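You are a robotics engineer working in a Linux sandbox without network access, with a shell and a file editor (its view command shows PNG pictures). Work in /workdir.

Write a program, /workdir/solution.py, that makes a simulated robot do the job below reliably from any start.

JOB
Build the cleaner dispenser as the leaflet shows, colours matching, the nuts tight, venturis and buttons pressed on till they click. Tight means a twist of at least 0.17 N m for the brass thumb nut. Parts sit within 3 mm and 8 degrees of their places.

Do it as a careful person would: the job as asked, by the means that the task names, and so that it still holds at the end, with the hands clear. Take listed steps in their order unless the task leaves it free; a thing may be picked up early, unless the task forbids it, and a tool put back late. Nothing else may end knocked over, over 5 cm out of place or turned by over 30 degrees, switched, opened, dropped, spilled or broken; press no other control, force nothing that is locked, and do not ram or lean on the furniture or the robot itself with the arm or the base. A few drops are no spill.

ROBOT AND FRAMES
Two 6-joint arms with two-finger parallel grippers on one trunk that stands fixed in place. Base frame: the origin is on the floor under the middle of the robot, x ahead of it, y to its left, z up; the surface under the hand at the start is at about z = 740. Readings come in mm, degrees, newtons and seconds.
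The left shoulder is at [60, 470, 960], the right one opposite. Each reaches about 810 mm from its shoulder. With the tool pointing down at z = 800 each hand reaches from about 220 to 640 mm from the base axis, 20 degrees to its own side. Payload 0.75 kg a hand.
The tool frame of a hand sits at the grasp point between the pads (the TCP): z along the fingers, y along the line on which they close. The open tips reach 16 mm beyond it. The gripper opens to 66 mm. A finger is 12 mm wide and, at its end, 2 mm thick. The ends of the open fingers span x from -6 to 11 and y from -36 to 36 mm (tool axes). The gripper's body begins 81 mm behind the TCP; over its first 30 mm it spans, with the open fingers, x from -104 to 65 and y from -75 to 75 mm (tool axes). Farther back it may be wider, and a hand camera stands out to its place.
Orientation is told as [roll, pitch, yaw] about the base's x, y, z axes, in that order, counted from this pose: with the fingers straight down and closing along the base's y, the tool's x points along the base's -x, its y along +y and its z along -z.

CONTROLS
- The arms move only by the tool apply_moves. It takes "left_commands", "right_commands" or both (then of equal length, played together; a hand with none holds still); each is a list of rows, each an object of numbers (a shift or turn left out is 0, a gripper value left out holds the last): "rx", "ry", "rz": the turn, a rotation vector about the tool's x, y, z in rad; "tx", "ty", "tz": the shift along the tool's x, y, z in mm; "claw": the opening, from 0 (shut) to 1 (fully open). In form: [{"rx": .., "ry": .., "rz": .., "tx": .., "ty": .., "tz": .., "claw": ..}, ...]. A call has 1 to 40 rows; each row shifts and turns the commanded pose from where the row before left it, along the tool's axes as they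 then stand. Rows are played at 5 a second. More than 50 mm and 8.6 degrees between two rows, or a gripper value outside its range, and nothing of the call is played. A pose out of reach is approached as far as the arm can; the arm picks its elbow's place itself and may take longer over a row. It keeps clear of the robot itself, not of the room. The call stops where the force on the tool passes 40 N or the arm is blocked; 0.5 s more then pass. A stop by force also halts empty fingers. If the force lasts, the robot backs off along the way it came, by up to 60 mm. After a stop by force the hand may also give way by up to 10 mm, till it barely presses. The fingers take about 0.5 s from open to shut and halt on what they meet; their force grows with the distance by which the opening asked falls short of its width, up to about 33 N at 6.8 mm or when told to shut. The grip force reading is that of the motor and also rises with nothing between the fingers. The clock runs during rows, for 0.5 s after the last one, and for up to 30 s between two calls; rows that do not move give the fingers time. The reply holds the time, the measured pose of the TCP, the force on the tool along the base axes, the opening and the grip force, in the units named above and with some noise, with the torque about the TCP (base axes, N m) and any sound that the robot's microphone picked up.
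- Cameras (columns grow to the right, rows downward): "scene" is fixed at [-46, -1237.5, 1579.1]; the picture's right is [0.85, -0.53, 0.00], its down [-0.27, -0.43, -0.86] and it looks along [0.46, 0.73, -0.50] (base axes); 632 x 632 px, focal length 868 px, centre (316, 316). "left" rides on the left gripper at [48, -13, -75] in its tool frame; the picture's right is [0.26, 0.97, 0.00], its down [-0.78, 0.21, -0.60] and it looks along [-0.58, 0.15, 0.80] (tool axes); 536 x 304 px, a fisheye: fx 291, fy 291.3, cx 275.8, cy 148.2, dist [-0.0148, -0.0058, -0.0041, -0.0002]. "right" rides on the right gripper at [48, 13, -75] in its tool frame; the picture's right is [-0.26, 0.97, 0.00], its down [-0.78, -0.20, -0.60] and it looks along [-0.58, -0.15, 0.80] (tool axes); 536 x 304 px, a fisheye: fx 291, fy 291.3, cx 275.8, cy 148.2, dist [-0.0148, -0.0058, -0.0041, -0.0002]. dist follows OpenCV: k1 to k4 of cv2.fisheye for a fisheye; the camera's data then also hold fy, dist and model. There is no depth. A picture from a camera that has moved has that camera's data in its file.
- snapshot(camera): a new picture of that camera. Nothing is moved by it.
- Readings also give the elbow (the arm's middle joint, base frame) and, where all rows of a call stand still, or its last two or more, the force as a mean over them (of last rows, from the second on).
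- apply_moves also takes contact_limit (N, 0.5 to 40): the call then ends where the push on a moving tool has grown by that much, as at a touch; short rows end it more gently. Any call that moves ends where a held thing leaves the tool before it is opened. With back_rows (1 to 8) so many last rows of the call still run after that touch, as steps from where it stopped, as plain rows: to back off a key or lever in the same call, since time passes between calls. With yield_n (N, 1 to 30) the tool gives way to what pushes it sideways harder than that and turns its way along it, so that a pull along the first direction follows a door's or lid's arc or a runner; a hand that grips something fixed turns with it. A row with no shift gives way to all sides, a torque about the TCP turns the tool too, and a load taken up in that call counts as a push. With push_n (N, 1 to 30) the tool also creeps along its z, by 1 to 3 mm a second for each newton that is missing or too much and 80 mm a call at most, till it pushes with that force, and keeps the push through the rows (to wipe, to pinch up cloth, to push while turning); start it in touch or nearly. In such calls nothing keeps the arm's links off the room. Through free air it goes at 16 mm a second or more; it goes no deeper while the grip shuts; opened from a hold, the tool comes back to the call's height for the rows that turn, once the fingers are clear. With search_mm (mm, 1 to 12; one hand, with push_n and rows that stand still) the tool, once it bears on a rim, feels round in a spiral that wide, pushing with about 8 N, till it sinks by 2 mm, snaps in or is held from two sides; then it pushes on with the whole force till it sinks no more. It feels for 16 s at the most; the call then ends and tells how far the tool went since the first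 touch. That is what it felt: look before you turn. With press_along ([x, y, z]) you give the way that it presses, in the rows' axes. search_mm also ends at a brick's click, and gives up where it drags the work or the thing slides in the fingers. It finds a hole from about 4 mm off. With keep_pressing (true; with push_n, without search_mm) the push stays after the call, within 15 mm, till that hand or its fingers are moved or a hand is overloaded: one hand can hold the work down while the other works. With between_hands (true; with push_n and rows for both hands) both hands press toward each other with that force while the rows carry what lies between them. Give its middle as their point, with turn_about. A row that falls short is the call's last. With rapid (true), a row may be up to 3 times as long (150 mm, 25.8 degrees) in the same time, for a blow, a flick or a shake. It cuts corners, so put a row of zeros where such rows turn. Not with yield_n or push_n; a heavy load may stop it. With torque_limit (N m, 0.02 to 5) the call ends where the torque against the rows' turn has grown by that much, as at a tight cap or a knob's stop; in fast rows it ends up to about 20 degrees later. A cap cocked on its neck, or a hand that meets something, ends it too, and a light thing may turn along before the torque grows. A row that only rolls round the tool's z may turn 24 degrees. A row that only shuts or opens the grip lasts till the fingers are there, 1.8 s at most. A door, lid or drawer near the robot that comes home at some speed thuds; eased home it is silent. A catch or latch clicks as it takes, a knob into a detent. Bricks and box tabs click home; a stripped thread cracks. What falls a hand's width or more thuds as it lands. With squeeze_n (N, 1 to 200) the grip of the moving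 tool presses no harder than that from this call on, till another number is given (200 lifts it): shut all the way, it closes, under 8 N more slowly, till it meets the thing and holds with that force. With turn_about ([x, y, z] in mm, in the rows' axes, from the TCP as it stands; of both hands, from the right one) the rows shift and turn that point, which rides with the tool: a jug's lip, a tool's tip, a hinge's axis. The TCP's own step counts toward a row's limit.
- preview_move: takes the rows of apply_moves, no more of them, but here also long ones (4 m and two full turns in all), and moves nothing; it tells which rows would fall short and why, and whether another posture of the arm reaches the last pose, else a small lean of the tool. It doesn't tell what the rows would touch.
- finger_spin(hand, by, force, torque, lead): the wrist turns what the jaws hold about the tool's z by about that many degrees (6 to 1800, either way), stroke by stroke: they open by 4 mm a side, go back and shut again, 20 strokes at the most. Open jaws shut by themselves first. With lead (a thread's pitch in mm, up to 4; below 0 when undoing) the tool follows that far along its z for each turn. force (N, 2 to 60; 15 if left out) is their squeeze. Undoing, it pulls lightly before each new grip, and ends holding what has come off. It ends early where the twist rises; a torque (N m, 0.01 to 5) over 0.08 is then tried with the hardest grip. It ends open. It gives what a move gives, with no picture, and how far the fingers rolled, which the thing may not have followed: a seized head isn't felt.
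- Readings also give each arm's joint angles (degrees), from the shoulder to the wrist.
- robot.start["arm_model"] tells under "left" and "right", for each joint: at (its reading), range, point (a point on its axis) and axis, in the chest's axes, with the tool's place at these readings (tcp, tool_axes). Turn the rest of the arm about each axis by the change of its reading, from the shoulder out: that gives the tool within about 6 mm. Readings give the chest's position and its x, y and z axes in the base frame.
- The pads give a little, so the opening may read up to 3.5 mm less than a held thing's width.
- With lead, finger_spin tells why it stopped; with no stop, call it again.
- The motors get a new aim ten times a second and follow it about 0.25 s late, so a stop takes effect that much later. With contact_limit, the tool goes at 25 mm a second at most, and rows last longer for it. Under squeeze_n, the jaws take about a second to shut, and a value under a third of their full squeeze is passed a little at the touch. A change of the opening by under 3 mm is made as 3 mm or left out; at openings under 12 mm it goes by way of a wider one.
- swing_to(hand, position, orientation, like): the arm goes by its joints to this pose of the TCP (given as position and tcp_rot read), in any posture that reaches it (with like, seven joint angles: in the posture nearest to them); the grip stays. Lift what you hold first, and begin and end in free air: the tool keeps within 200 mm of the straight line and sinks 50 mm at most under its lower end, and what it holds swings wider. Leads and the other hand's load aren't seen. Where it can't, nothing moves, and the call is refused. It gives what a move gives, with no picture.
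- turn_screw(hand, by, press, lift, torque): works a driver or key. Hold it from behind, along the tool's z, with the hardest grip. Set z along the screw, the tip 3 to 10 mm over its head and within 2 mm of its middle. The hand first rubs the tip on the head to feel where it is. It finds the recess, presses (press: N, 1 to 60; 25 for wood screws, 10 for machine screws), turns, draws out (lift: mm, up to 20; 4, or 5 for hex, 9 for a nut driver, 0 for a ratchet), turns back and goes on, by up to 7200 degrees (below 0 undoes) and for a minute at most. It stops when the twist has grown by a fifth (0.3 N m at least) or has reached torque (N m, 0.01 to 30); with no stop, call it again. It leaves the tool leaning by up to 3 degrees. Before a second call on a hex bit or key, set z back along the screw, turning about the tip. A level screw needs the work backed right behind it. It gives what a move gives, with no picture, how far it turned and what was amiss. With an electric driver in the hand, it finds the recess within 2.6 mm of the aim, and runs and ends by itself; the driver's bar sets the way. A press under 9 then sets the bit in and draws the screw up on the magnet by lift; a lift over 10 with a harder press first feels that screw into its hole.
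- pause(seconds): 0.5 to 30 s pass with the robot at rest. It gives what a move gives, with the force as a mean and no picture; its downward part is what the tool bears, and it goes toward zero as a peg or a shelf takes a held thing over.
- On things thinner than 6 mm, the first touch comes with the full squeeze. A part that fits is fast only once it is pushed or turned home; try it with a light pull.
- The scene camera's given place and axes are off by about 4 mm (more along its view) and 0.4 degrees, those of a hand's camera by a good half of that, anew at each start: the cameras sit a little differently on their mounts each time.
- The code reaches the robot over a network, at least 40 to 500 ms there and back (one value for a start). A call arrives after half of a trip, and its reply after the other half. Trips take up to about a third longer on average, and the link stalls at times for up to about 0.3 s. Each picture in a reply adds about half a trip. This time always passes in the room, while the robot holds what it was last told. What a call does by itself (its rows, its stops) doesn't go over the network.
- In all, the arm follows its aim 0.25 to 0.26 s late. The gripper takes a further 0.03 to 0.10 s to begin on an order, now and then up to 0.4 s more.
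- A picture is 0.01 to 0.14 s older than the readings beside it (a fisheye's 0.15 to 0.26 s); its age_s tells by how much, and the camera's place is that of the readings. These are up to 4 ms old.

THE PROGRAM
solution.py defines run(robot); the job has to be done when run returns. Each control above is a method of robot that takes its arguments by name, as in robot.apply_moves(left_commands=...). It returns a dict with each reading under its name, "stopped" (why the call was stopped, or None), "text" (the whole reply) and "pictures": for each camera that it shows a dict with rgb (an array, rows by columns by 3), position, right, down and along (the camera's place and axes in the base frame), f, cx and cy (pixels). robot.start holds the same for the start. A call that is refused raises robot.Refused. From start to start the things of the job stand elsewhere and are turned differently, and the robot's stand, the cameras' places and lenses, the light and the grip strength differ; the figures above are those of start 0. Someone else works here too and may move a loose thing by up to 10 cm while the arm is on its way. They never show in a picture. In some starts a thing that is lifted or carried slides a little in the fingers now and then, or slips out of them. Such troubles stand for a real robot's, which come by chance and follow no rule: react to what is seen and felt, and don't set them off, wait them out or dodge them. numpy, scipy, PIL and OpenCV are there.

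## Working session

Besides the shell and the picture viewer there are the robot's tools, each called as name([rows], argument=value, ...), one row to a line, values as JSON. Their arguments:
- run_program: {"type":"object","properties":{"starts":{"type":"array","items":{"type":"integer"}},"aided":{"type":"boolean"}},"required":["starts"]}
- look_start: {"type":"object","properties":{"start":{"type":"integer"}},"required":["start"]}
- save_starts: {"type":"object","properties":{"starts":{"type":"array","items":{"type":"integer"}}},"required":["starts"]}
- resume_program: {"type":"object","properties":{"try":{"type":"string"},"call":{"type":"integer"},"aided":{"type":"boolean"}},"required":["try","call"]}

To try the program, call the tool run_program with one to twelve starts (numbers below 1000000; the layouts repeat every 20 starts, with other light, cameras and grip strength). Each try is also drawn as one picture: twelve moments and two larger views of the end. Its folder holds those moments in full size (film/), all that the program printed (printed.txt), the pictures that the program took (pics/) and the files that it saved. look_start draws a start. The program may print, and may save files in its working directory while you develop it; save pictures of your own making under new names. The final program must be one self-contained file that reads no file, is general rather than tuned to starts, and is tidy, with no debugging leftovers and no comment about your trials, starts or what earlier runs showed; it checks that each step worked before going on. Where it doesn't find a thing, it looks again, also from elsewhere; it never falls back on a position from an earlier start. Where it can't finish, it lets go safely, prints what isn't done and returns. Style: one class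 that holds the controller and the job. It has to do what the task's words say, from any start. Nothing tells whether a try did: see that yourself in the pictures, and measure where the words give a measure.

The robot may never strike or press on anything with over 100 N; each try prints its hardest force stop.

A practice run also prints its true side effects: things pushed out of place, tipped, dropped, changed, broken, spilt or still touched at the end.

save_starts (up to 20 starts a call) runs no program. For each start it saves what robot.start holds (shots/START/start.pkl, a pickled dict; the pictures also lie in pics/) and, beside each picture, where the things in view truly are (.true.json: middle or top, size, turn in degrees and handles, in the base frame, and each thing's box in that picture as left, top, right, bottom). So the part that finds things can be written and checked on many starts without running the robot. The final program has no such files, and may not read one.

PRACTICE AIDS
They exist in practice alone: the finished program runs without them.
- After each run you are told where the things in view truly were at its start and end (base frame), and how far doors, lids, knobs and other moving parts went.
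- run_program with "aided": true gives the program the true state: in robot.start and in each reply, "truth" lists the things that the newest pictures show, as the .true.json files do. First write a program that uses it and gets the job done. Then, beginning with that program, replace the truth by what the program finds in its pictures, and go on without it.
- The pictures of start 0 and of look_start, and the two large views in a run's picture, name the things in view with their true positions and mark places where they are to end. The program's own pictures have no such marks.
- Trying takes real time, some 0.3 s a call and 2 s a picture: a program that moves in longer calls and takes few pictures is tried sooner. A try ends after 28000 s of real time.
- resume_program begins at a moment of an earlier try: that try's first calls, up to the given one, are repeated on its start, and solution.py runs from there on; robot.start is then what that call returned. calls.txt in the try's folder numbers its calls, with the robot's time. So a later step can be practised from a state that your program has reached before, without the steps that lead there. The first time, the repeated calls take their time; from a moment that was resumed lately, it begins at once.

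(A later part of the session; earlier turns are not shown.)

```bash
cd /workdir; for s in 0 1 4 8 9 11 12 13 15 17 18 19; do echo "== $s"; grep -E "TRIAL|setback|Error|drag|found" runs/043_start$s/log.txt | cut -c1-190; done
```

```text
== 0
[10 20s]   found [555.2, -99.9, 740.0, -79.9, 0.0]
[99 203s] drag right 8 0.0 [563.2, -97.7, 739.9, -78.8, 0.0]
[107 216s]   dragged [522.2, -79.1, 740.0, -79.8, 0.0]
[109 220s]   found [564.0, -98.7, 740.0, -78.6, 0.0]
[111 224s] drag right 8 0.0 [562.9, -98.1, 740.0, -78.6, 0.0]
[119 236s]   dragged [519.8, -78.7, 740.0, -79.6, 0.0]
[121 240s]   found [564.0, -98.6, 740.0, -78.6, 0.0]
[123 244s] drag right 8 0.0 [562.9, -98.2, 740.0, -78.6, 0.0]
[131 257s]   dragged [514.5, -75.5, 740.0, -79.6, 0.0]
[133 261s]   found [563.1, -98.8, 740.0, -78.6, 0.0]
[135 265s] drag right 8 0.0 [562.0, -98.6, 740.0, -78.6, 0.0]
[143 278s]   dragged [510.8, -76.1, 740.0, -79.8, 0.0]
[145 282s]   found [560.5, -99.5, 740.0, -78.7, 0.0]
setback: the chassis does not come to its place
[148 287s] drag right 8 0.0 [559.5, -99.2, 740.0, -78.7, 0.0]
[156 300s]   dragged [500.7, -75.3, 740.0, -80.5, 0.0]
[158 304s]   found [557.8, -100.8, 740.0, -78.8, 0.0]
[160 308s] drag right 4 0.0 [557.1, -100.4, 740.0, -78.7, 0.0]
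[168 321s]   dragged [498.8, -75.0, 740.0, -80.4, 0.0]
[170 325s]   found [555.0, -101.5, 740.0, -79.0, 0.0]
[172 329s] drag right 4 0.0 [554.5, -101.2, 740.0, -79.0, 0.0]
[180 342s]   dragged [496.3, -76.2, 740.0, -80.5, 0.0]
[182 345s]   found [552.0, -102.4, 740.0, -79.2, 0.0]
[184 349s] drag right 4 0.0 [551.2, -102.2, 740.0, -79.1, 0.0]
[192 362s]   dragged [495.5, -76.4, 740.0, -80.3, 0.0]
[194 366s]   found [548.8, -103.6, 740.0, -79.4, 0.0]
setback: the chassis does not come to its place
[197 371s] drag right 4 0.0 [548.3, -103.3, 740.0, -79.3, 0.0]
[205 384s]   dragged [480.9, -71.6, 740.0, -81.2, 0.0]
[207 388s]   found [542.6, -104.3, 740.0, -80.3, 0.0]
[209 392s] drag right 4 0.0 [541.9, -103.8, 740.0, -80.2, 0.0]
[217 405s]   dragged [487.0, -79.7, 740.0, -81.8, 0.0]
[219 409s]   found [539.7, -105.0, 740.0, -80.3, 0.0]
[221 413s] drag right 0 0.0 [539.4, -104.9, 740.0, -80.3, 0.0]
[229 426s]   dragged [468.7, -74.6, 740.0, -82.6, 0.0]
[231 430s]   found [530.2, -106.6, 740.0, -81.4, 0.0]
[233 435s] drag right 0 0.0 [529.8, -106.4, 740.0, -81.4, 0.0]
[241 449s]   dragged [406.7, -53.9, 740.0, -85.0, 0.0]
[243 453s]   found [486.2, -101.1, 740.0, -88.6, 0.0]
setback: the chassis does not come to its place
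[246 459s] drag right 0 0.0 [485.4, -100.6, 740.0, -88.6, 0.0]
[254 473s]   dragged [365.6, -42.5, 740.0, -88.7, 0.0]
[256 478s]   found [446.7, -91.1, 740.0, -94.6, 0.0]
[258 482s] drag right 0 0.0 [445.8, -90.4, 740.0, -94.6, 0.0]
[266 496s]   dragged [331.0, -28.7, 740.0, -90.8, 0.0]
[268 501s]   found [412.9, -78.2, 740.0, -99.0, 0.0]
[270 506s] drag right 0 0.0 [412.1, -77.3, 740.0, -99.0, 0.0]
[278 520s]   dragged [292.1, -17.0, 740.0, -90.5, 0.0]
[280 524s]   found [364.6, -52.9, 740.0, -104.1, 0.0]
[283 535s] drag left 4 0.0 [363.3, -52.8, 740.0, -104.0, 0.0]
[293 553s]   dragged [292.3, -9.1, 740.0, -87.9, 0.0]
[295 558s]   found [296.9, -14.6, 740.0, -114.8, 0.0]
setback: the chassis does not come to its place
[298 564s] drag left 0 0.0 [296.8, -14.7, 740.0, -114.8, 0.0]
[307 579s]   dragged [292.4, -8.0, 740.0, -87.8, 0.0]
[309 584s]   found [291.4, -19.9, 740.0, -113.4, 0.0]
[311 588s] drag left 0 0.0 [291.1, -19.9, 740.0, -113.4, 0.0]
[319 602s]   dragged [291.5, -8.2, 740.0, -89.4, 0.0]
[321 607s]   found [291.2, -19.9, 740.0, -113.4, 0.0]
[352 680s] TRIAL venturi 4 20 (0, 1.5) builtin [(15.7, 8.8)] end [-2.0, -0.3, 8.8, 2.2, -2.6, 1.8] t 17
[364 703s] TRIAL venturi 4 20 (0, 1.5) own [(15.9, 15.5)] end [1.4, 4.2, 15.5, 1.0, -1.4, 0.1] t 14
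[373 714s] TRIAL venturi 4 20 (0, -1.5) builtin [] end [-0.1, 2.6, 10.3, 0.9, -0.9, -0.1] t 2
[382 726s] TRIAL venturi 4 20 (0, -1.5) own [] end [0.1, 2.6, 10.2, 0.9, -1.0, 0.1] t 2
[392 753s] TRIAL venturi 4 20 (0.7, 2.3) builtin [(15.7, 9.2)] end [-2.1, 2.8, 9.2, 2.3, -2.9, 1.2] t 18
[407 779s] TRIAL venturi 4 20 (0.7, 2.3) own [(15.4, 15.1)] end [3.0, 4.3, 15.1, 1.2, -1.3, 0.0] t 14
setback: the cover is not where it was
[588 1061s] TRIAL cover 0 52 (0, 0) builtin [] end [-1.1, 0.1, 1.7, 0.1, 0.4, 0.0] t 11
[608 1086s] TRIAL cover 0 52 (0, 0) own [] end [-0.9, 0.4, 1.0, 0.0, 0.2, 0.0] t 11
[625 1107s] TRIAL cover 0 52 (0, 2.5) builtin [] end [0.1, 2.0, 1.4, 0.0, -0.1, -0.0] t 11
[645 1132s] TRIAL cover 0 52 (0, 2.5) own [] end [-0.5, 1.7, 1.1, -0.1, 0.1, -0.0] t 12
[659 1166s] TRIAL cover 0 52 (-2.5, -1) builtin [(25.2, 24.4)] end [-1.9, 0.1, 24.4, 0.3, 2.0, 0.2] t 24
[676 1197s] TRIAL cover 0 52 (-2.5, -1) own [(33.4, 33.1)] end [-2.0, 4.5, 33.1, 0.1, 0.5, -0.3] t 18
setback: stopped (right hand): the force on the tool passed its limit at 46 N (the readings are from after the stop); the commanded pose is now the measured one
setback: stopped (right hand): the force on the tool passed its limit at 46 N (the readings are from after the stop); the commanded pose is now the measured one
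setback: stopped (right hand): the force on the tool passed its limit at 46 N (the readings are from after the stop); the commanded pose is now the measured one
setback: stopped (right hand): the force on the tool passed its limit at 43 N (the readings are from after the stop); the commanded pose is now the measured one
== 1
[8 15s]   found [553.8, -1.0, 740.0, -82.4, 0.0]
setback: the spring is not where it was
setback: the spring is not where it was
[117 197s] drag right 28 0.0 [558.6, 1.9, 740.0, -82.0, 0.0]
[125 209s]   dragged [444.3, 0.4, 740.0, -84.1, 0.0]
[127 213s]   found [510.2, -15.6, 740.0, -84.1, 0.0]
[129 217s] drag right 12 0.0 [510.2, -15.8, 740.0, -84.1, 0.0]
[137 228s]   dragged [409.1, -10.3, 740.0, -85.8, 0.0]
[139 233s]   found [480.7, -27.8, 740.0, -81.6, 0.0]
setback: the button is not where it was
[149 249s] drag right 4 0.0 [480.2, -28.1, 740.0, -81.7, 0.0]
[157 260s]   dragged [382.0, -17.2, 740.0, -84.9, 0.0]
[159 264s]   found [457.0, -36.2, 740.0, -81.0, 0.0]
[161 268s] drag right 0 0.0 [456.7, -36.2, 740.0, -81.0, 0.0]
[169 281s]   dragged [284.0, -9.8, 740.0, -88.9, 0.0]
[171 285s]   found [361.2, -35.7, 740.0, -92.4, 0.0]
[173 290s] drag right 0 0.0 [361.1, -35.7, 740.0, -92.3, 0.0]
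[185 309s]   dragged [302.0, -18.8, 740.0, -91.7, 0.0]
[187 314s]   found [313.7, -21.3, 740.0, -93.5, 0.0]
[216 386s] TRIAL venturi 12 20 (0, 1.5) builtin [(16.2, 15.2)] end [3.6, 2.3, 15.2, 1.4, -3.4, -3.0] t 19
[228 406s] TRIAL venturi 12 20 (0, 1.5) own [(16.3, 16.4)] end [1.8, 4.6, 16.4, 1.0, -1.8, -0.0] t 13
[237 416s] TRIAL venturi 12 20 (0, -1.5) builtin [] end [-0.2, 2.9, 9.9, 0.7, -1.0, 0.3] t 2
[246 425s] TRIAL venturi 12 20 (0, -1.5) own [] end [-0.3, 2.7, 10.0, 0.7, -1.2, 0.1] t 2
[256 451s] TRIAL venturi 12 20 (0.7, 2.3) builtin [(16.5, 14.8)] end [1.4, 4.1, 14.8, 1.7, -3.2, -4.4] t 19
[271 474s] TRIAL venturi 12 20 (0.7, 2.3) own [(16.4, 16.6)] end [1.8, 4.9, 16.6, 0.9, -2.0, 0.2] t 13
[466 745s] TRIAL cover 0 52 (0, 0) builtin [] end [0.5, -0.5, 1.0, 0.0, -0.1, -0.1] t 10
[483 762s] TRIAL cover 0 52 (0, 0) own [] end [-1.5, 0.6, 1.2, 0.2, 0.4, -0.1] t 9
[503 783s] TRIAL cover 0 52 (0, 2.5) builtin [] end [-1.2, 1.4, 1.0, -0.2, 0.2, 0.0] t 9
[520 801s] TRIAL cover 0 52 (0, 2.5) own [] end [-1.1, 1.5, 1.0, -0.0, 0.4, 0.0] t 9
[534 822s] TRIAL cover 0 52 (-2.5, -1) builtin [(23.9, 0.6)] end [-0.3, -0.4, 0.6, 0.8, 3.2, 0.0] t 13
[560 859s] TRIAL cover 0 52 (-2.5, -1) own [(24.0, 18.9)] end [-1.3, 5.8, 1.3, 0.1, -0.2, -0.5] t 23
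setback: the cover does not go down
setback: stopped (right hand): the force on the tool passed its limit at 40 N (the readings are from after the stop); the commanded pose is now the measured one
setback: the cover does not go down
== 4
[8 18s]   found [522.0, -21.9, 740.0, -79.1, 0.0]
[73 162s] drag right 12 0.0 [523.9, -22.0, 740.0, -80.9, 0.0]
[81 177s]   dragged [405.2, -11.2, 740.0, -84.7, 0.0]
[83 182s]   found [482.0, -33.2, 740.0, -82.3, 0.0]
[85 186s] drag right 4 0.0 [481.8, -33.0, 740.0, -82.2, 0.0]
[93 200s]   dragged [395.7, -17.9, 740.0, -84.6, 0.0]
[95 205s]   found [466.7, -38.2, 740.0, -80.8, 0.0]
[97 209s] drag right 0 0.0 [466.6, -38.3, 740.0, -80.8, 0.0]
[105 225s]   dragged [286.4, -6.6, 740.0, -88.7, 0.0]
[107 230s]   found [363.5, -33.8, 740.0, -92.7, 0.0]
[110 241s] drag left 0 0.0 [363.1, -34.0, 740.0, -92.7, 0.0]
[119 258s]   dragged [288.6, -10.8, 740.0, -88.4, 0.0]
[121 263s]   found [296.7, -16.1, 740.0, -99.7, 0.0]
setback: the chassis does not come to its place
[154 337s] TRIAL venturi 4 20 (0, 1.5) own [(16.3, 11.5)] end [0.4, 4.3, 3.3, -0.0, -0.5, 0.1] t 17
[164 359s] TRIAL venturi 4 20 (0, 1.5) builtin [(15.8, 2.9)] end [0.0, 3.2, 2.9, 1.5, -2.7, 0.3] t 12
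[173 372s] TRIAL venturi 4 20 (0, -1.5) own [] end [-0.1, 3.1, 10.4, 0.8, -1.1, 0.2] t 2
[183 390s] TRIAL venturi 4 20 (0, -1.5) builtin [(17.0, 3.5)] end [0.5, 3.9, 3.5, 0.6, -1.3, -0.4] t 9
[195 414s] TRIAL venturi 4 20 (0.7, 2.3) own [(16.3, 16.0)] end [1.5, 4.8, 16.0, 1.0, -1.5, 0.0] t 14
[211 450s] TRIAL venturi 4 20 (0.7, 2.3) builtin [(15.9, 14.8)] end [1.5, 6.2, 14.8, 1.1, -2.2, -0.5] t 20
[408 780s] TRIAL cover 0 52 (0, 0) own [] end [-1.4, -0.0, 1.1, -0.0, 0.3, -0.1] t 12
[425 802s] TRIAL cover 0 52 (0, 0) builtin [] end [-0.1, -0.4, 0.7, -0.1, -0.2, 0.0] t 12
[442 825s] TRIAL cover 0 52 (0, 2.5) own [] end [-0.0, 1.3, 0.8, -0.2, -0.2, 0.1] t 12
[459 848s] TRIAL cover 0 52 (0, 2.5) builtin [] end [-1.4, 1.2, 0.9, -0.0, 0.3, 0.0] t 12
[477 875s] TRIAL cover 0 52 (-2.5, -1) own [(23.2, 17.7)] end [-1.6, -0.5, 0.8, -0.2, -0.3, -0.1] t 17
[491 901s] TRIAL cover 0 52 (-2.5, -1) builtin [(23.5, 0.8)] end [0.4, -0.7, 0.8, 0.2, 2.6, -0.1] t 15
== 8
[8 15s]   found [547.6, -28.3, 740.0, -107.4, 0.0]
[86 158s] drag left 32 0.0 [556.8, -27.0, 740.0, -105.4, 0.0]
[94 170s]   dragged [440.2, -23.1, 740.0, -99.3, 0.0]
[96 175s]   found [509.5, -9.7, 740.0, -101.8, 0.0]
[98 179s] drag left 16 0.0 [509.2, -8.8, 740.0, -101.7, 0.0]
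[106 190s]   dragged [412.6, -14.2, 740.0, -97.2, 0.0]
[108 194s]   found [483.1, 2.7, 740.0, -103.1, 0.0]
[110 198s] drag left 8 0.0 [483.2, 2.6, 740.0, -103.0, 0.0]
[118 210s]   dragged [397.7, -7.9, 740.0, -97.9, 0.0]
[120 214s]   found [468.5, 9.8, 740.0, -104.7, 0.0]
[122 218s] drag left 4 0.0 [468.2, 9.8, 740.0, -104.7, 0.0]
[130 230s]   dragged [363.6, -5.7, 740.0, -96.8, 0.0]
[132 234s]   found [441.9, 16.5, 740.0, -104.5, 0.0]
setback: the chassis does not come to its place
[135 239s] drag left 0 0.0 [442.1, 16.3, 740.0, -104.5, 0.0]
[143 252s]   dragged [283.7, -17.5, 740.0, -91.5, 0.0]
[145 256s]   found [363.6, 12.2, 740.0, -93.4, 0.0]
[147 261s] drag left 0 0.0 [363.5, 11.7, 740.0, -93.5, 0.0]
[156 275s]   dragged [286.6, -11.4, 740.0, -88.2, 0.0]
[158 280s]   found [294.7, -9.6, 740.0, -85.1, 0.0]
[186 349s] TRIAL venturi 4 20 (0, 1.5) builtin [(15.8, 15.1)] end [5.5, 2.0, 15.1, 1.1, -3.7, -2.4] t 19
[201 373s] TRIAL venturi 4 20 (0, 1.5) own [(15.1, 15.2)] end [1.7, 6.0, 15.2, 0.4, -1.6, 0.2] t 13
[211 385s] TRIAL venturi 4 20 (0, -1.5) builtin [(16.8, 2.0)] end [-0.0, 3.5, 2.0, 0.4, -0.9, -0.3] t 5
[224 403s] TRIAL venturi 4 20 (0, -1.5) own [(16.6, 11.4)] end [-0.0, 3.0, 3.4, 0.1, -0.4, -0.1] t 10
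[234 430s] TRIAL venturi 4 20 (0.7, 2.3) builtin [(15.5, 14.8)] end [4.0, 6.1, 14.8, 0.8, -4.1, -2.4] t 19
[246 450s] TRIAL venturi 4 20 (0.7, 2.3) own [(14.8, 14.8)] end [1.0, 4.2, 14.8, 0.5, -1.4, 0.0] t 13
setback: swing_to was refused: it found no way there; nothing moved
[480 758s] TRIAL cover 0 52 (0, 0) builtin [] end [-0.1, -0.4, 0.7, -0.0, 0.0, 0.0] t 10
[497 776s] TRIAL cover 0 52 (0, 0) own [] end [-0.9, 1.0, 0.9, 0.3, 0.4, -0.1] t 10
[511 798s] TRIAL cover 0 52 (0, 2.5) builtin [(24.1, 1.2)] end [-1.1, 0.3, 1.2, 0.4, 5.4, -0.1] t 14
[535 830s] TRIAL cover 0 52 (0, 2.5) own [(23.8, 18.6)] end [-0.9, 1.3, 0.8, -0.2, 0.3, -0.0] t 20
[549 852s] TRIAL cover 0 52 (-2.5, -1) builtin [(24.0, 1.1)] end [-0.8, -0.6, 1.1, 0.6, 6.2, -0.1] t 14
[573 880s] TRIAL cover 0 52 (-2.5, -1) own [(23.3, 16.9)] end [-1.5, 0.9, 1.3, 0.1, -0.0, -0.0] t 14
setback: the cover does not go down
setback: stopped (right hand): the force on the tool passed its limit at 40 N (the readings are from after the stop); the commanded pose is now the measured one
setback: stopped (right hand): the force on the tool passed its limit at 40 N (the readings are from after the stop); the commanded pose is now the measured one
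setback: stopped (right hand): the force on the tool passed its limit at 40 N (the readings are from after the stop); the commanded pose is now the measured one
setback: stopped (right hand): the force on the tool passed its limit at 40 N (the readings are from after the stop); the commanded pose is now the measured one
== 9
[12 23s]   found [575.7, -99.8, 740.0, -70.5, 0.0]
setback: out of reach
[31 64s]   found [569.2, -98.9, 740.0, -72.8, 0.0]
setback: out of reach
[50 104s]   found [569.5, -98.5, 740.0, -72.8, 0.0]
setback: out of reach
[69 145s]   found [569.3, -98.2, 740.0, -72.8, 0.0]
setback: out of reach
[88 184s]   found [569.2, -98.7, 740.0, -72.8, 0.0]
setback: out of reach
[107 224s]   found [569.4, -98.5, 740.0, -72.7, 0.0]
setback: out of reach
[126 264s]   found [569.4, -98.4, 740.0, -72.8, 0.0]
setback: out of reach
[145 304s]   found [569.7, -98.0, 740.0, -72.7, 0.0]
setback: out of reach
    raise RuntimeError(stopped)
RuntimeError: out of reach
== 11
[8 16s]   found [536.5, -2.1, 740.0, -111.7, 0.0]
[56 115s] drag left 20 0.0 [544.7, -4.4, 740.0, -110.8, 0.1]
[64 129s]   dragged [322.4, -16.7, 740.0, -94.7, 0.0]
[66 134s]   found [408.0, 9.6, 740.0, -93.3, 0.0]
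[68 138s] drag left 0 0.0 [407.7, 9.5, 740.0, -93.3, 0.0]
[77 153s]   dragged [292.4, -10.0, 740.0, -89.0, 0.0]
[79 158s]   found [318.2, -3.2, 740.0, -85.0, 0.0]
[82 168s] drag right 0 0.0 [318.5, -4.0, 740.0, -84.9, 0.0]
[91 182s]   dragged [286.5, -12.1, 740.0, -91.2, 0.0]
[93 187s]   found [289.6, -9.4, 740.0, -86.1, 0.0]
[127 259s] TRIAL venturi 4 20 (0, 1.5) own [(16.2, 16.2)] end [1.7, 4.7, 16.2, 0.8, -1.6, 0.1] t 13
[137 286s] TRIAL venturi 4 20 (0, 1.5) builtin [(16.1, 14.9)] end [4.5, 6.2, 14.9, 0.7, -4.0, -3.5] t 19
[154 312s] TRIAL venturi 4 20 (0, -1.5) own [(16.5, 11.4)] end [-0.1, 5.9, 2.2, 0.2, -0.4, 0.0] t 15
[163 322s] TRIAL venturi 4 20 (0, -1.5) builtin [] end [-0.3, -0.7, 10.1, 0.6, -1.3, -0.0] t 2
[175 344s] TRIAL venturi 4 20 (0.7, 2.3) own [(15.6, 15.6)] end [2.1, 4.8, 15.6, 0.6, -1.7, 0.0] t 13
[185 371s] TRIAL venturi 4 20 (0.7, 2.3) builtin [(15.9, 14.6)] end [3.0, 5.2, 14.6, 0.8, -4.1, -1.8] t 19
setback: out of reach
setback: stopped in row 26 (left hand): the force on the tool passed its limit at 40 N (the readings are from after the stop); the commanded pose is now the measured one
setback: stopped in row 29 (left hand): the force on the tool passed its limit at 40 N (the readings are from after the stop); the commanded pose is now the measured one
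setback: stopped in row 29 (left hand): the force on the tool passed its limit at 40 N (the readings are from after the stop); the commanded pose is now the measured one
setback: stopped in row 29 (left hand): the force on the tool passed its limit at 40 N (the readings are from after the stop); the commanded pose is now the measured one
setback: stopped in row 29 (left hand): the force on the tool passed its limit at 40 N (the readings are from after the stop); the commanded pose is now the measured one
setback: stopped in row 29 (left hand): the force on the tool passed its limit at 40 N (the readings are from after the stop); the commanded pose is now the measured one
setback: the cover is not where it was
    raise RuntimeError(f"the {thing.kind} is not where it was")
RuntimeError: the cover is not where it was
== 12
[8 16s]   found [493.8, -15.5, 740.0, -110.7, 0.0]
[45 96s] drag left 16 0.0 [503.3, -14.4, 740.0, -108.0, 0.0]
[53 110s]   dragged [287.2, -18.7, 740.0, -91.9, 0.0]
[55 115s]   found [360.5, 3.5, 740.0, -91.4, 0.0]
[57 120s] drag left 0 0.0 [360.7, 3.8, 740.0, -91.4, 0.0]
[66 135s]   dragged [286.9, -10.9, 740.0, -88.4, 0.0]
[68 139s]   found [293.0, -9.8, 740.0, -86.5, 0.0]
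[101 208s] TRIAL venturi 4 20 (0, 1.5) own [(15.9, 15.8)] end [2.1, 5.5, 15.8, 0.7, -1.7, 0.0] t 13
[111 235s] TRIAL venturi 4 20 (0, 1.5) builtin [(15.9, 15.5)] end [3.9, 5.7, 15.5, 0.8, -3.3, -0.6] t 19
[126 252s] TRIAL venturi 4 20 (0, -1.5) own [] end [-0.5, 2.9, 9.7, 0.5, -1.0, 0.0] t 2
[141 269s] TRIAL venturi 4 20 (0, -1.5) builtin [] end [-0.1, 2.9, 10.0, 0.4, -1.3, 0.1] t 2
[153 291s] TRIAL venturi 4 20 (0.7, 2.3) own [(15.8, 15.7)] end [2.1, 4.8, 15.7, 0.7, -1.9, -0.1] t 13
[166 321s] TRIAL venturi 4 20 (0.7, 2.3) builtin [(15.9, 15.0)] end [3.3, 5.5, 15.0, 0.4, -3.3, -1.4] t 19
[341 580s] TRIAL cover 0 52 (0, 0) own [] end [-0.8, 0.4, 0.6, 0.1, 0.1, -0.0] t 10
[358 600s] TRIAL cover 0 52 (0, 0) builtin [] end [-1.5, 1.2, 0.9, 0.4, 0.4, 0.1] t 10
[383 634s] TRIAL cover 0 52 (0, 2.5) own [(24.0, 18.5)] end [-0.6, 1.3, 0.9, -0.2, 0.1, 0.1] t 19
[397 662s] TRIAL cover 0 52 (0, 2.5) builtin [(23.7, 0.5)] end [-0.2, 0.5, 0.5, -0.2, -1.6, -0.4] t 19
[414 682s] TRIAL cover 0 52 (-2.5, -1) own [] end [-1.6, -0.4, 0.7, -0.2, -0.2, -0.0] t 10
[428 702s] TRIAL cover 0 52 (-2.5, -1) builtin [(23.4, 1.4)] end [-1.8, 1.2, 1.4, 1.7, 1.0, -0.2] t 11
setback: the cover does not go down
== 13
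[8 16s]   found [537.5, -21.7, 740.0, -105.7, 0.0]
[64 124s] drag left 28 0.0 [542.7, -20.2, 740.0, -103.8, 0.0]
[72 140s]   dragged [301.1, -12.0, 740.0, -90.8, 0.0]
[78 152s]   found [542.3, -19.8, 740.0, -103.8, 0.0]
[80 157s] drag left 28 0.0 [542.6, -19.5, 740.0, -103.8, 0.0]
[88 172s]   dragged [347.4, -14.8, 740.0, -94.2, 0.0]
[90 177s]   found [427.2, 3.0, 740.0, -95.5, 0.0]
[92 181s] drag left 0 0.0 [427.2, 3.5, 740.0, -95.5, 0.0]
[100 194s]   dragged [287.4, -17.6, 740.0, -91.2, 0.0]
[102 199s]   found [379.4, 9.8, 740.0, -96.9, 0.0]
[104 204s] drag left 0 0.0 [379.3, 9.6, 740.0, -96.9, 0.0]
[116 226s]   dragged [218.8, -39.4, 740.0, -92.2, 0.0]
[118 231s]   found [312.1, -4.8, 740.0, -92.2, 0.0]
setback: the chassis does not come to its place
[121 237s] drag left 0 0.0 [312.4, -4.9, 740.0, -92.2, 0.0]
[133 258s]   dragged [250.3, -23.5, 740.0, -90.0, 0.0]
[135 263s]   found [252.7, -23.0, 740.0, -90.2, 0.0]
[138 275s] drag right 0 0.0 [252.3, -21.7, 740.0, -90.2, 0.0]
[149 294s]   dragged [322.8, -30.2, 740.0, -89.8, 0.0]
[151 298s]   found [298.0, -0.8, 740.0, -81.9, 0.0]
setback: the venturi is not where it was
[188 389s] TRIAL venturi 4 20 (0, 1.5) builtin [(15.9, 15.1)] end [2.3, 2.8, 15.1, 1.0, -3.2, 0.3] t 20
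[200 411s] TRIAL venturi 4 20 (0, 1.5) own [(15.6, 15.6)] end [2.2, 5.2, 15.6, 0.5, -1.8, 0.3] t 14
[210 432s] TRIAL venturi 4 20 (0, -1.5) builtin [(16.8, 2.8)] end [0.2, 3.9, 2.8, 0.2, -1.1, -0.2] t 13
[223 453s] TRIAL venturi 4 20 (0, -1.5) own [(16.1, 11.8)] end [-0.2, 3.2, 3.0, 0.3, -0.6, 0.3] t 12
[236 484s] TRIAL venturi 4 20 (0.7, 2.3) builtin [(15.6, 14.7)] end [2.4, 6.5, 14.7, 0.3, -2.2, -1.1] t 20
[248 507s] TRIAL venturi 4 20 (0.7, 2.3) own [(15.0, 14.7)] end [2.5, 4.8, 14.7, 0.6, -1.8, 0.0] t 14
setback: the spring is not where it was
setback: the spring is not where it was
setback: the spring is not where it was
[467 842s] TRIAL cover 0 52 (0, 0) builtin [] end [0.1, -0.7, 1.4, -0.1, 0.0, 0.0] t 9
[487 866s] TRIAL cover 0 52 (0, 0) own [] end [-1.0, 0.6, 0.8, 0.2, 0.2, 0.0] t 11
[506 908s] TRIAL cover 0 52 (0, 2.5) builtin [(15.5, 12.8), (12.7, 0.6)] end [1.6, 0.4, 0.6, 1.4, 1.7, 0.8] t 32
[527 936s] TRIAL cover 0 52 (0, 2.5) own [(23.0, 14.4)] end [-1.6, 1.0, 0.6, -0.0, 0.2, -0.0] t 16
[541 960s] TRIAL cover 0 52 (-2.5, -1) builtin [(23.8, 0.8)] end [0.0, -0.6, 0.8, 0.7, 4.3, 0.0] t 15
[563 998s] TRIAL cover 0 52 (-2.5, -1) own [(23.6, 23.0)] end [-1.9, 4.6, 23.0, 0.1, 0.3, -0.1] t 20
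setback: stopped (right hand): the force on the tool passed its limit at 40 N (the readings are from after the stop); the commanded pose is now the measured one
setback: the cover does not go down
== 15
[8 16s]   found [554.9, -18.0, 740.0, -96.1, 0.0]
[62 121s] drag right 32 0.0 [555.8, -23.3, 740.0, -98.1, 0.0]
[70 134s]   dragged [423.3, -12.0, 740.0, -93.0, 0.0]
[72 139s]   found [492.2, -35.7, 740.0, -96.1, 0.0]
[90 166s] drag right 8 0.0 [491.6, -36.5, 740.0, -96.1, 0.0]
[98 178s]   dragged [354.4, -15.8, 740.0, -91.8, 0.0]
[100 183s]   found [432.4, -43.4, 740.0, -97.0, 0.0]
[102 188s] drag right 0 0.0 [432.1, -44.5, 740.0, -97.0, 0.0]
[110 200s]   dragged [290.6, -9.9, 740.0, -90.3, 0.0]
[112 205s]   found [370.6, -40.3, 740.0, -98.5, 0.0]
[115 215s] drag left 0 0.0 [370.8, -42.3, 740.0, -98.6, 0.0]
[123 227s]   dragged [279.6, -16.1, 740.0, -90.8, 0.0]
[125 232s]   found [329.0, -16.7, 740.0, -109.0, 0.0]
setback: the chassis does not come to its place
[128 237s] drag left 0 0.0 [328.9, -16.7, 740.0, -108.9, 0.0]
[137 252s]   dragged [289.2, -9.2, 740.0, -88.3, 0.0]
[139 256s]   found [293.7, -18.5, 740.0, -107.8, 0.0]
[177 327s] TRIAL venturi 4 20 (0, 1.5) own [(16.9, 11.8)] end [0.6, 3.2, 2.9, 0.2, -0.3, -0.0] t 15
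[187 354s] TRIAL venturi 4 20 (0, 1.5) builtin [(16.5, 14.9)] end [2.3, 5.9, 14.9, 1.4, -2.4, -1.5] t 19
[213 390s] TRIAL venturi 4 20 (0, -1.5) own [(19.3, 13.0)] end [-0.1, 6.5, 4.0, 0.5, -0.5, 0.2] t 15
[225 403s] TRIAL venturi 4 20 (0, -1.5) builtin [] end [-0.7, -0.2, 7.9, 0.9, -0.8, 0.5] t 2
[245 432s] TRIAL venturi 4 20 (0.7, 2.3) own [(16.8, 12.1)] end [1.2, 3.3, 8.8, 0.3, -0.4, -0.1] t 15
[258 459s] TRIAL venturi 4 20 (0.7, 2.3) builtin [(16.3, 5.1)] end [-0.0, 2.9, 5.1, 1.6, -2.5, -0.5] t 16
[442 719s] TRIAL cover 0 52 (0, 0) own [] end [-1.1, -0.8, 0.6, -0.1, 0.3, -0.1] t 10
[459 738s] TRIAL cover 0 52 (0, 0) builtin [] end [0.1, -0.1, 0.6, 0.0, -0.1, -0.2] t 10
[476 756s] TRIAL cover 0 52 (0, 2.5) own [] end [-0.9, 1.0, 0.6, 0.1, 0.2, -0.1] t 10
[490 776s] TRIAL cover 0 52 (0, 2.5) builtin [(23.0, 0.5)] end [-2.6, 0.5, 0.5, 0.6, 5.2, 0.0] t 11
[508 800s] TRIAL cover 0 52 (-2.5, -1) own [(23.2, 18.2)] end [-1.7, -1.1, 0.6, -0.3, -0.3, -0.1] t 14
[525 826s] TRIAL cover 0 52 (-2.5, -1) builtin [(23.6, 1.0)] end [-2.5, -0.2, 1.0, 0.9, 6.3, -0.2] t 14
== 17
[8 15s]   found [503.8, -60.1, 740.0, -106.9, 0.0]
[43 87s] drag right 4 0.0 [510.0, -62.8, 740.0, -105.5, 0.0]
[51 98s]   dragged [409.8, -36.2, 740.0, -98.5, 0.0]
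[53 103s]   found [483.2, -66.8, 740.0, -101.2, 0.0]
[55 107s] drag right 0 0.0 [482.7, -67.5, 740.0, -101.1, 0.0]
[63 120s]   dragged [340.2, -23.0, 740.0, -93.4, 0.0]
[65 124s]   found [427.0, -62.9, 740.0, -98.0, 0.0]
[67 128s] drag right 0 0.0 [426.5, -63.4, 740.0, -97.9, 0.0]
[75 141s]   dragged [309.1, -17.0, 740.0, -91.4, 0.0]
[77 145s]   found [397.2, -57.5, 740.0, -98.7, 0.0]
[79 150s] drag right 0 0.0 [397.0, -58.1, 740.0, -98.7, 0.0]
[87 162s]   dragged [282.0, -10.3, 740.0, -89.8, 0.0]
[89 167s]   found [355.5, -40.8, 740.0, -100.9, 0.0]
setback: the chassis does not come to its place
[93 178s] drag left 0 0.0 [355.4, -41.9, 740.0, -100.8, 0.0]
[102 191s]   dragged [262.7, -25.9, 740.0, -90.8, 0.0]
[104 196s]   found [298.2, -20.2, 740.0, -108.3, 0.0]
[106 200s] drag left 0 0.0 [298.4, -19.9, 740.0, -108.3, 0.0]
[115 213s]   dragged [292.4, -10.7, 740.0, -88.4, 0.0]
[117 218s]   found [294.2, -20.5, 740.0, -107.8, 0.0]
[147 280s] TRIAL venturi 4 20 (0, 1.5) own [(15.6, 15.7)] end [2.0, 4.8, 15.7, 1.1, -1.2, -0.1] t 13
[157 305s] TRIAL venturi 4 20 (0, 1.5) builtin [(15.8, 8.2)] end [-1.9, 3.4, 8.2, 1.9, -3.9, -0.0] t 18
[173 326s] TRIAL venturi 4 20 (0, -1.5) own [(16.7, 11.8)] end [-0.1, 3.2, 4.1, 0.4, -0.4, 0.3] t 11
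[183 338s] TRIAL venturi 4 20 (0, -1.5) builtin [(15.9, 9.2)] end [3.5, 4.3, 9.2, 1.1, -1.7, 0.1] t 5
[195 359s] TRIAL venturi 4 20 (0.7, 2.3) own [(15.7, 15.6)] end [2.3, 4.9, 15.6, 1.0, -1.5, -0.1] t 13
[205 383s] TRIAL venturi 4 20 (0.7, 2.3) builtin [(15.9, 9.1)] end [-3.4, 2.7, 9.1, 2.2, -3.2, 1.1] t 17
[383 630s] TRIAL cover 0 52 (0, 0) own [] end [-0.1, 0.5, 0.7, 0.2, 0.1, -0.2] t 10
[400 648s] TRIAL cover 0 52 (0, 0) builtin [] end [0.3, -0.0, 0.7, -0.2, 0.0, 0.0] t 10
[417 666s] TRIAL cover 0 52 (0, 2.5) own [] end [-0.5, 1.2, 0.4, -0.3, 0.3, -0.1] t 10
[431 689s] TRIAL cover 0 52 (0, 2.5) builtin [(23.6, 0.8)] end [-2.0, -1.1, 0.8, -0.0, 3.6, -0.1] t 15
[450 716s] TRIAL cover 0 52 (-2.5, -1) own [(23.7, 18.3)] end [-0.7, 2.8, 1.3, -0.3, 0.0, -0.1] t 18
[464 738s] TRIAL cover 0 52 (-2.5, -1) builtin [(23.5, 0.7)] end [-1.6, 3.3, 0.7, 0.1, 6.1, 0.4] t 14
== 18
[8 16s]   found [523.6, -31.8, 740.0, -103.9, 0.0]
[47 96s] drag right 24 0.0 [529.6, -30.4, 740.0, -103.3, 0.0]
[55 110s]   dragged [391.5, -16.0, 740.0, -95.0, 0.0]
[57 114s]   found [464.0, -41.4, 740.0, -98.9, 0.0]
[59 119s] drag right 0 0.0 [463.8, -41.5, 740.0, -98.9, 0.0]
[67 132s]   dragged [297.5, -9.5, 740.0, -90.8, 0.0]
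[69 136s]   found [381.3, -38.6, 740.0, -97.6, 0.0]
[72 146s] drag left 4 0.0 [381.2, -39.2, 740.0, -97.5, 0.0]
[80 158s]   dragged [278.9, -17.8, 740.0, -90.7, 0.0]
[82 163s]   found [327.7, -12.9, 740.0, -108.2, 0.0]
[84 167s] drag left 0 0.0 [328.0, -12.7, 740.0, -108.2, 0.0]
[93 181s]   dragged [291.9, -10.5, 740.0, -88.4, 0.0]
[95 186s]   found [295.6, -19.1, 740.0, -104.4, 0.0]
setback: the chassis does not come to its place
[98 192s] drag left 0 0.0 [295.6, -18.9, 740.0, -104.4, 0.0]
[106 203s]   dragged [294.0, -11.6, 740.0, -90.0, 0.0]
[108 208s]   found [295.1, -19.4, 740.0, -104.3, 0.0]
[136 268s] TRIAL venturi 4 20 (0, 1.5) builtin [(15.8, 1.6)] end [-0.0, -0.2, 1.6, 0.9, -2.8, -0.0] t 11
[151 291s] TRIAL venturi 4 20 (0, 1.5) own [(15.5, 15.7)] end [2.1, 6.0, 15.7, 0.9, -1.3, -0.0] t 13
[160 301s] TRIAL venturi 4 20 (0, -1.5) builtin [] end [0.3, 3.3, 9.9, 0.7, -0.9, -0.0] t 2
[171 312s] TRIAL venturi 4 20 (0, -1.5) own [] end [-0.3, 3.1, 2.3, 0.2, -0.1, 0.2] t 4
[181 336s] TRIAL venturi 4 20 (0.7, 2.3) builtin [(15.8, 9.2)] end [-1.3, 3.8, 9.2, 1.7, -3.1, -1.3] t 16
[193 357s] TRIAL venturi 4 20 (0.7, 2.3) own [(15.3, 15.3)] end [2.6, 5.4, 15.3, 0.8, -1.2, 0.1] t 13
[349 583s] TRIAL cover 0 52 (0, 0) builtin [] end [-0.8, 0.3, 0.9, 0.0, 0.2, -0.1] t 10
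[366 602s] TRIAL cover 0 52 (0, 0) own [] end [-0.3, -0.1, 0.7, -0.0, 0.1, 0.1] t 10
[383 638s] TRIAL cover 0 52 (0, 2.5) builtin [(23.7, 12.4), (12.2, 0.4)] end [-0.7, -0.7, 0.4, 0.9, -2.1, 0.5] t 27
[400 656s] TRIAL cover 0 52 (0, 2.5) own [] end [-0.8, 1.1, 0.7, -0.0, -0.1, 0.1] t 10
[417 681s] TRIAL cover 0 52 (-2.5, -1) builtin [(23.9, 1.0)] end [-1.4, -0.9, 1.0, 0.2, 5.4, -0.0] t 13
[434 700s] TRIAL cover 0 52 (-2.5, -1) own [] end [-1.9, 0.3, 0.7, -0.1, 0.1, -0.3] t 10
== 19
[8 15s]   found [557.2, -34.0, 740.0, -84.4, 0.0]
setback: the spring is not where it was
setback: the spring is not where it was
setback: the spring is not where it was
setback: the spring is not where it was
setback: the spring is not where it was
setback: the spring is not where it was
setback: the spring is not where it was
setback: the spring is not where it was
    raise RuntimeError(f"the {thing.kind} is not where it was")
RuntimeError: the spring is not where it was
```

```bash
cd /workdir; cat my/lg.sh; cat my/view.py; echo; sed -n 1,45p runs/043_start9/log.txt | cut -c1-220; echo; grep -n -B6 -A3 "setback" runs/043_start19/log.txt | head -60 | cut -c1-200
```

```text
#!/bin/bash
# lg.sh RUN.START FROM TO  : log lines between call numbers, without sightings of bystanders
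r=$(printf "%03d" ${1%.*}); d=/workdir/runs/${r}_start${1#*.}; f=$d/log.txt; [ -f $f ] || f=$d/printed.txt
awk -v a=$2 -v b=$3 '/^\[[0-9]+ /{n=substr($1,2)+0} n>=a&&n<=b' $f | grep -Ev "${4:-XXXX}" | sed 's/; the commanded pose.*//; s/| stopped.*| /| /' | cut -c1-${5:-160}
import sys,pickle,numpy as np,cv2
from PIL import Image
def sheet(ims,cols,scale=1,name='my/a.png',labels=None):
    ims=[cv2.resize(np.ascontiguousarray(i),None,fx=scale,fy=scale,interpolation=cv2.INTER_CUBIC) for i in ims]
    H=max(i.shape[0] for i in ims);W=max(i.shape[1] for i in ims)
    rows=(len(ims)+cols-1)//cols; o=np.zeros((rows*H,cols*W,3),np.uint8)
    for k,i in enumerate(ims):
        if labels: cv2.putText(i,str(labels[k]),(4,14),0,.5,(255,255,0),1,cv2.LINE_AA)
        o[k//cols*H:k//cols*H+i.shape[0],k%cols*W:k%cols*W+i.shape[1]]=i
    Image.fromarray(o).save(name if name.startswith('/') else '/workdir/'+name)
import glob
def rundir(run):
    r,_,s=str(run).partition('.'); return glob.glob(f'/workdir/runs/{int(r):03d}_start{s or "*"}')[0]
def load(run):
    D=pickle.load(open(rundir(run)+'/dev.pkl','rb'))
    for p in D['pics']:
        if 'png' in p: p['rgb']=cv2.imdecode(p['png'],1)
    return D
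if __name__=='__main__':
    # RUN "[idx]" cols scale [crop] [nofit]
    import glob
    D=load(sys.argv[1])['pics']
    ix=[i%len(D) for i in eval(sys.argv[2]) if i<len(D)]; s=float(sys.argv[4]); ims=[]
    for i in ix:
        im=cv2.resize(np.ascontiguousarray(D[i]['rgb']),None,fx=s,fy=s,interpolation=cv2.INTER_CUBIC)
        if 'nofit' not in sys.argv:
            for px,tr in D[i].get('fits',[]):
                for u,t in zip(px,tr): cv2.circle(im,tuple(map(int,np.round((u+.5)*s-.5))),0 if s<1.5 else 1,(0,255,0) if t>.5 else (255,0,255),-1)
        if 'crop' in sys.argv: im=im[:int(200*s),int(160*s):int(390*s)]
        ims.append(im)
    sheet(ims,int(sys.argv[3]),1,labels=[f"{i} {D[i].get('tag','')}" for i in ix])

[0 0s] STEP get_ready
[8 15s]   see 0 chassis steel None d(tool) [0.0, 0.0, 0.0]
[8 15s]   see 0 chassis steel None d(tool) [0.0, 0.0, 0.0]
[8 15s]   see 0 chassis steel None d(tool) [0.0, 0.0, 0.0]
[10 19s]   see 1 chassis steel None d(tool) [0.0, 0.0, 0.0]
[10 19s]   see 1 chassis steel None d(tool) [0.0, 0.0, 0.0]
[10 19s]   see 1 chassis steel None d(tool) [0.0, 0.0, 0.0]
[12 23s]   see 2 chassis steel (0.83, 325, 0.0) d(tool) [10.0, -4.6, -12.5]
[12 23s]   found [575.7, -99.8, 740.0, -70.5, 0.0]
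[14 26s]   see 3 chassis steel (0.78, 396, 0.1) d(tool) [1.2, -6.8, -2.5]
[16 30s]   see 4 chassis steel (0.79, 381, 2.5) d(tool) [-0.7, 0.9, -0.2]
[18 35s]   see 5 chassis steel (0.79, 398, 1.2) d(tool) [0.2, -0.5, 0.4]
[20 42s]   see 6 chassis steel (0.77, 369, 0.5) d(tool) [0.2, -0.3, -0.0]
[21 46s] apply_moves | None | left hand out of reach, approached as far as the arm can: row 16 (row 16: joint 2 at its end (1 is at the shoulder); short by 9.0 mm and 0.0 degrees)
setback: out of reach
[21 46s] RECOVER [('left', 65.9, None), ('right', 65.9, None)] pic 7
[31 64s]   see 7 chassis steel (0.8, 399, 0.1) d(tool) [0.3, -1.6, -0.3]
[31 64s]   found [569.2, -98.9, 740.0, -72.8, 0.0]
[33 66s]   see 8 chassis steel (0.79, 392, 0.5) d(tool) [-0.1, 0.2, 0.1]
[35 70s]   see 9 chassis steel (0.79, 384, 0.9) d(tool) [-0.2, -0.3, 0.3]
[37 75s]   see 10 chassis steel (0.78, 402, 0.8) d(tool) [0.0, -0.2, 0.1]
[39 82s]   see 11 chassis steel (0.76, 374, 0.3) d(tool) [0.3, -0.1, -0.2]
[40 86s] apply_moves | None | left hand out of reach, approached as far as the arm can: row 16 (row 16: joint 2 at its end (1 is at the shoulder); short by 8.0 mm and 0.0 degrees)
setback: out of reach
[40 86s] RECOVER [('left', 65.9, None), ('right', 65.9, None)] pic 12
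[50 104s]   see 12 chassis steel (0.8, 402, 0.0) d(tool) [0.4, -1.5, -0.2]
[50 104s]   found [569.5, -98.5, 740.0, -72.8, 0.0]
[52 106s]   see 13 chassis steel (0.79, 393, 1.2) d(tool) [-0.3, -0.0, 0.0]
[54 110s]   see 14 chassis steel (0.79, 383, 0.5) d(tool) [0.0, -0.2, 0.2]
[56 115s]   see 15 chassis steel (0.79, 402, 0.8) d(tool) [0.3, -0.1, 0.1]
[58 122s]   see 16 chassis steel (0.76, 370, 0.2) d(tool) [-0.1, -0.2, -0.1]
[59 126s] apply_moves | None | left hand out of reach, approached as far as the arm can: row 16 (row 16: joint 2 at its end (1 is at the shoulder); short by 8.0 mm and 0.0 degrees)
setback: out of reach
[59 126s] RECOVER [('left', 65.9, None), ('right', 65.9, None)] pic 17
[69 145s]   see 17 chassis steel (0.8, 400, 0.0) d(tool) [-0.3, -1.7, 0.2]
[69 145s]   found [569.3, -98.2, 740.0, -72.8, 0.0]
[71 146s]   see 18 chassis steel (0.79, 388, 8.2) d(tool) [-0.8, 0.3, -0.0]
[73 150s]   see 19 chassis steel (0.79, 382, 0.2) d(tool) [-0.0, -0.2, 0.1]
[75 155s]   see 20 chassis steel (0.79, 402, 0.8) d(tool) [-0.2, -0.4, -0.1]
[77 162s]   see 21 chassis steel (0.77, 368, 0.4) d(tool) [-0.3, -0.3, -0.0]
[78 166s] apply_moves | None | left hand out of reach, approached as far as the arm can: row 16 (row 16: joint 2 at its end (1 is at the shoulder); short by 9.0 mm and 0.0 degrees)
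setback: out of reach
[78 166s] RECOVER [('left', 65.9, None), ('right', 65.9, None)] pic 22
[88 184s]   see 22 chassis steel (0.79, 394, 0.0) d(tool) [0.1, -1.7, -0.1]
[88 184s]   found [569.2, -98.7, 740.0, -72.8, 0.0]

42-[47 92s] STEP draw_chassis_near
43-[50 99s]   see 20 tip purple (0.62, 24, 0.1) d(tool) [0.5, -0.5, 0.0]
44-[51 104s] pick right spring wire [400.6, -167.3, 740.0, -0.0, 0.0] tilt 0 w 16.4 cost 0.0
45-[54 110s]     settle miss [2.0, 0.8, 1.0]
46-[55 110s]   see 21 spring wire None d(tool) [0.0, 0.0, 0.0]
47-[55 110s]   see 21 spring wire None d(tool) [0.0, 0.0, 0.0]
48:setback: the spring is not where it was
49-[55 110s] RECOVER [('left', 66.0, None), ('right', 29.0, None)] pic 22
50-[59 116s]   see 22 spring wire (0.58, 20, 0.7) d(tool) [2.3, 0.4, 0.2]
51-[59 116s] pick right spring wire [400.0, -164.2, 740.0, -0.0, 0.0] tilt 0 w 16.4 cost 0.0
52-[62 121s]     settle miss [0.3, 0.3, -0.4]
53-[63 121s]   see 23 spring wire None d(tool) [0.0, 0.0, 0.0]
54-[63 121s]   see 23 spring wire None d(tool) [0.0, 0.0, 0.0]
55:setback: the spring is not where it was
56-[63 121s] RECOVER [('left', 66.0, None), ('right', 29.0, None)] pic 24
57-[67 127s]   see 24 spring wire None d(tool) [0.0, 0.0, 0.0]
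58-[69 130s]   see 25 spring wire (0.63, 16, 1.5) d(tool) [3.7, 0.8, -0.5]
59-[69 130s] pick right spring wire [400.3, -165.5, 740.0, -0.0, 0.0] tilt 0 w 16.4 cost 0.0
60-[72 135s]     settle miss [-0.2, -0.7, 0.2]
61-[73 135s]   see 26 spring wire None d(tool) [0.0, 0.0, 0.0]
62-[73 135s]   see 26 spring wire None d(tool) [0.0, 0.0, 0.0]
63:setback: the spring is not where it was
64-[73 135s] RECOVER [('left', 66.0, None), ('right', 29.0, None)] pic 27
65-[77 141s]   see 27 spring wire (0.51, 18, 0.6) d(tool) [2.3, 0.8, 0.1]
66-[77 141s] pick right spring wire [400.4, -164.1, 740.0, -0.0, 0.0] tilt 0 w 16.4 cost 0.0
67-[80 146s]     settle miss [0.0, 0.3, -0.2]
68-[81 146s]   see 28 spring wire None d(tool) [0.0, 0.0, 0.0]
69-[81 146s]   see 28 spring wire None d(tool) [0.0, 0.0, 0.0]
70:setback: the spring is not where it was
71-[81 146s] RECOVER [('left', 66.0, None), ('right', 29.0, None)] pic 29
72-[85 152s]   see 29 spring wire (0.52, 18, 0.7) d(tool) [2.2, 0.7, 0.2]
73-[85 152s] pick right spring wire [400.8, -164.2, 740.0, -0.0, 0.0] tilt 0 w 16.4 cost 0.0
74-[88 157s]     settle miss [0.2, 0.5, 0.8]
75-[89 157s]   see 30 spring wire None d(tool) [0.0, 0.0, 0.0]
76-[89 157s]   see 30 spring wire None d(tool) [0.0, 0.0, 0.0]
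77:setback: the spring is not where it was
78-[89 157s] RECOVER [('left', 66.0, None), ('right', 29.0, None)] pic 31
79-[93 163s]   see 31 spring wire None d(tool) [0.0, 0.0, 0.0]
80-[95 166s]   see 32 spring wire (0.6, 16, 1.9) d(tool) [4.0, 1.2, -0.5]
81-[95 166s] pick right spring wire [400.4, -165.0, 740.0, -0.0, 0.0] tilt 0 w 16.4 cost 0.0
82-[98 171s]     settle miss [-0.7, -0.2, -0.0]
83-[99 171s]   see 33 spring wire None d(tool) [0.0, 0.0, 0.0]
84-[99 171s]   see 33 spring wire None d(tool) [0.0, 0.0, 0.0]
85:setback: the spring is not where it was
86-[99 171s] RECOVER [('left', 66.0, None), ('right', 29.0, None)] pic 34
87-[103 177s]   see 34 spring wire None d(tool) [0.0, 0.0, 0.0]
88-[105 180s]   see 35 spring wire (0.6, 16, 0.7) d(tool) [2.5, 0.0, -0.4]
89-[105 180s] pick right spring wire [400.5, -165.4, 740.0, -0.0, 0.0] tilt 0 w 16.4 cost 0.0
90-[108 186s]     settle miss [0.9, 0.2, -0.4]
91-[109 186s]   see 36 spring wire None d(tool) [0.0, 0.0, 0.0]
92-[109 186s]   see 36 spring wire None d(tool) [0.0, 0.0, 0.0]
93:setback: the spring is not where it was
94-[109 186s] RECOVER [('left', 66.0, None), ('right', 29.0, None)] pic 37
95-[113 192s]   see 37 spring wire (0.54, 18, 0.7) d(tool) [2.3, 1.0, 0.1]
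96-[113 192s] pick right spring wire [400.7, -163.6, 740.0, -0.0, 0.0] tilt 0 w 16.4 cost 0.0
97-[116 197s]     settle miss [0.3, -0.0, 0.3]
98-[117 197s]   see 38 spring wire None d(tool) [0.0, 0.0, 0.0]
99-[117 197s]   see 38 spring wire None d(tool) [0.0, 0.0, 0.0]
100:setback: the spring is not where it was
101-[117 197s] RECOVER [('left', 66.0, None), ('right', 29.0, None)] pic 39
```

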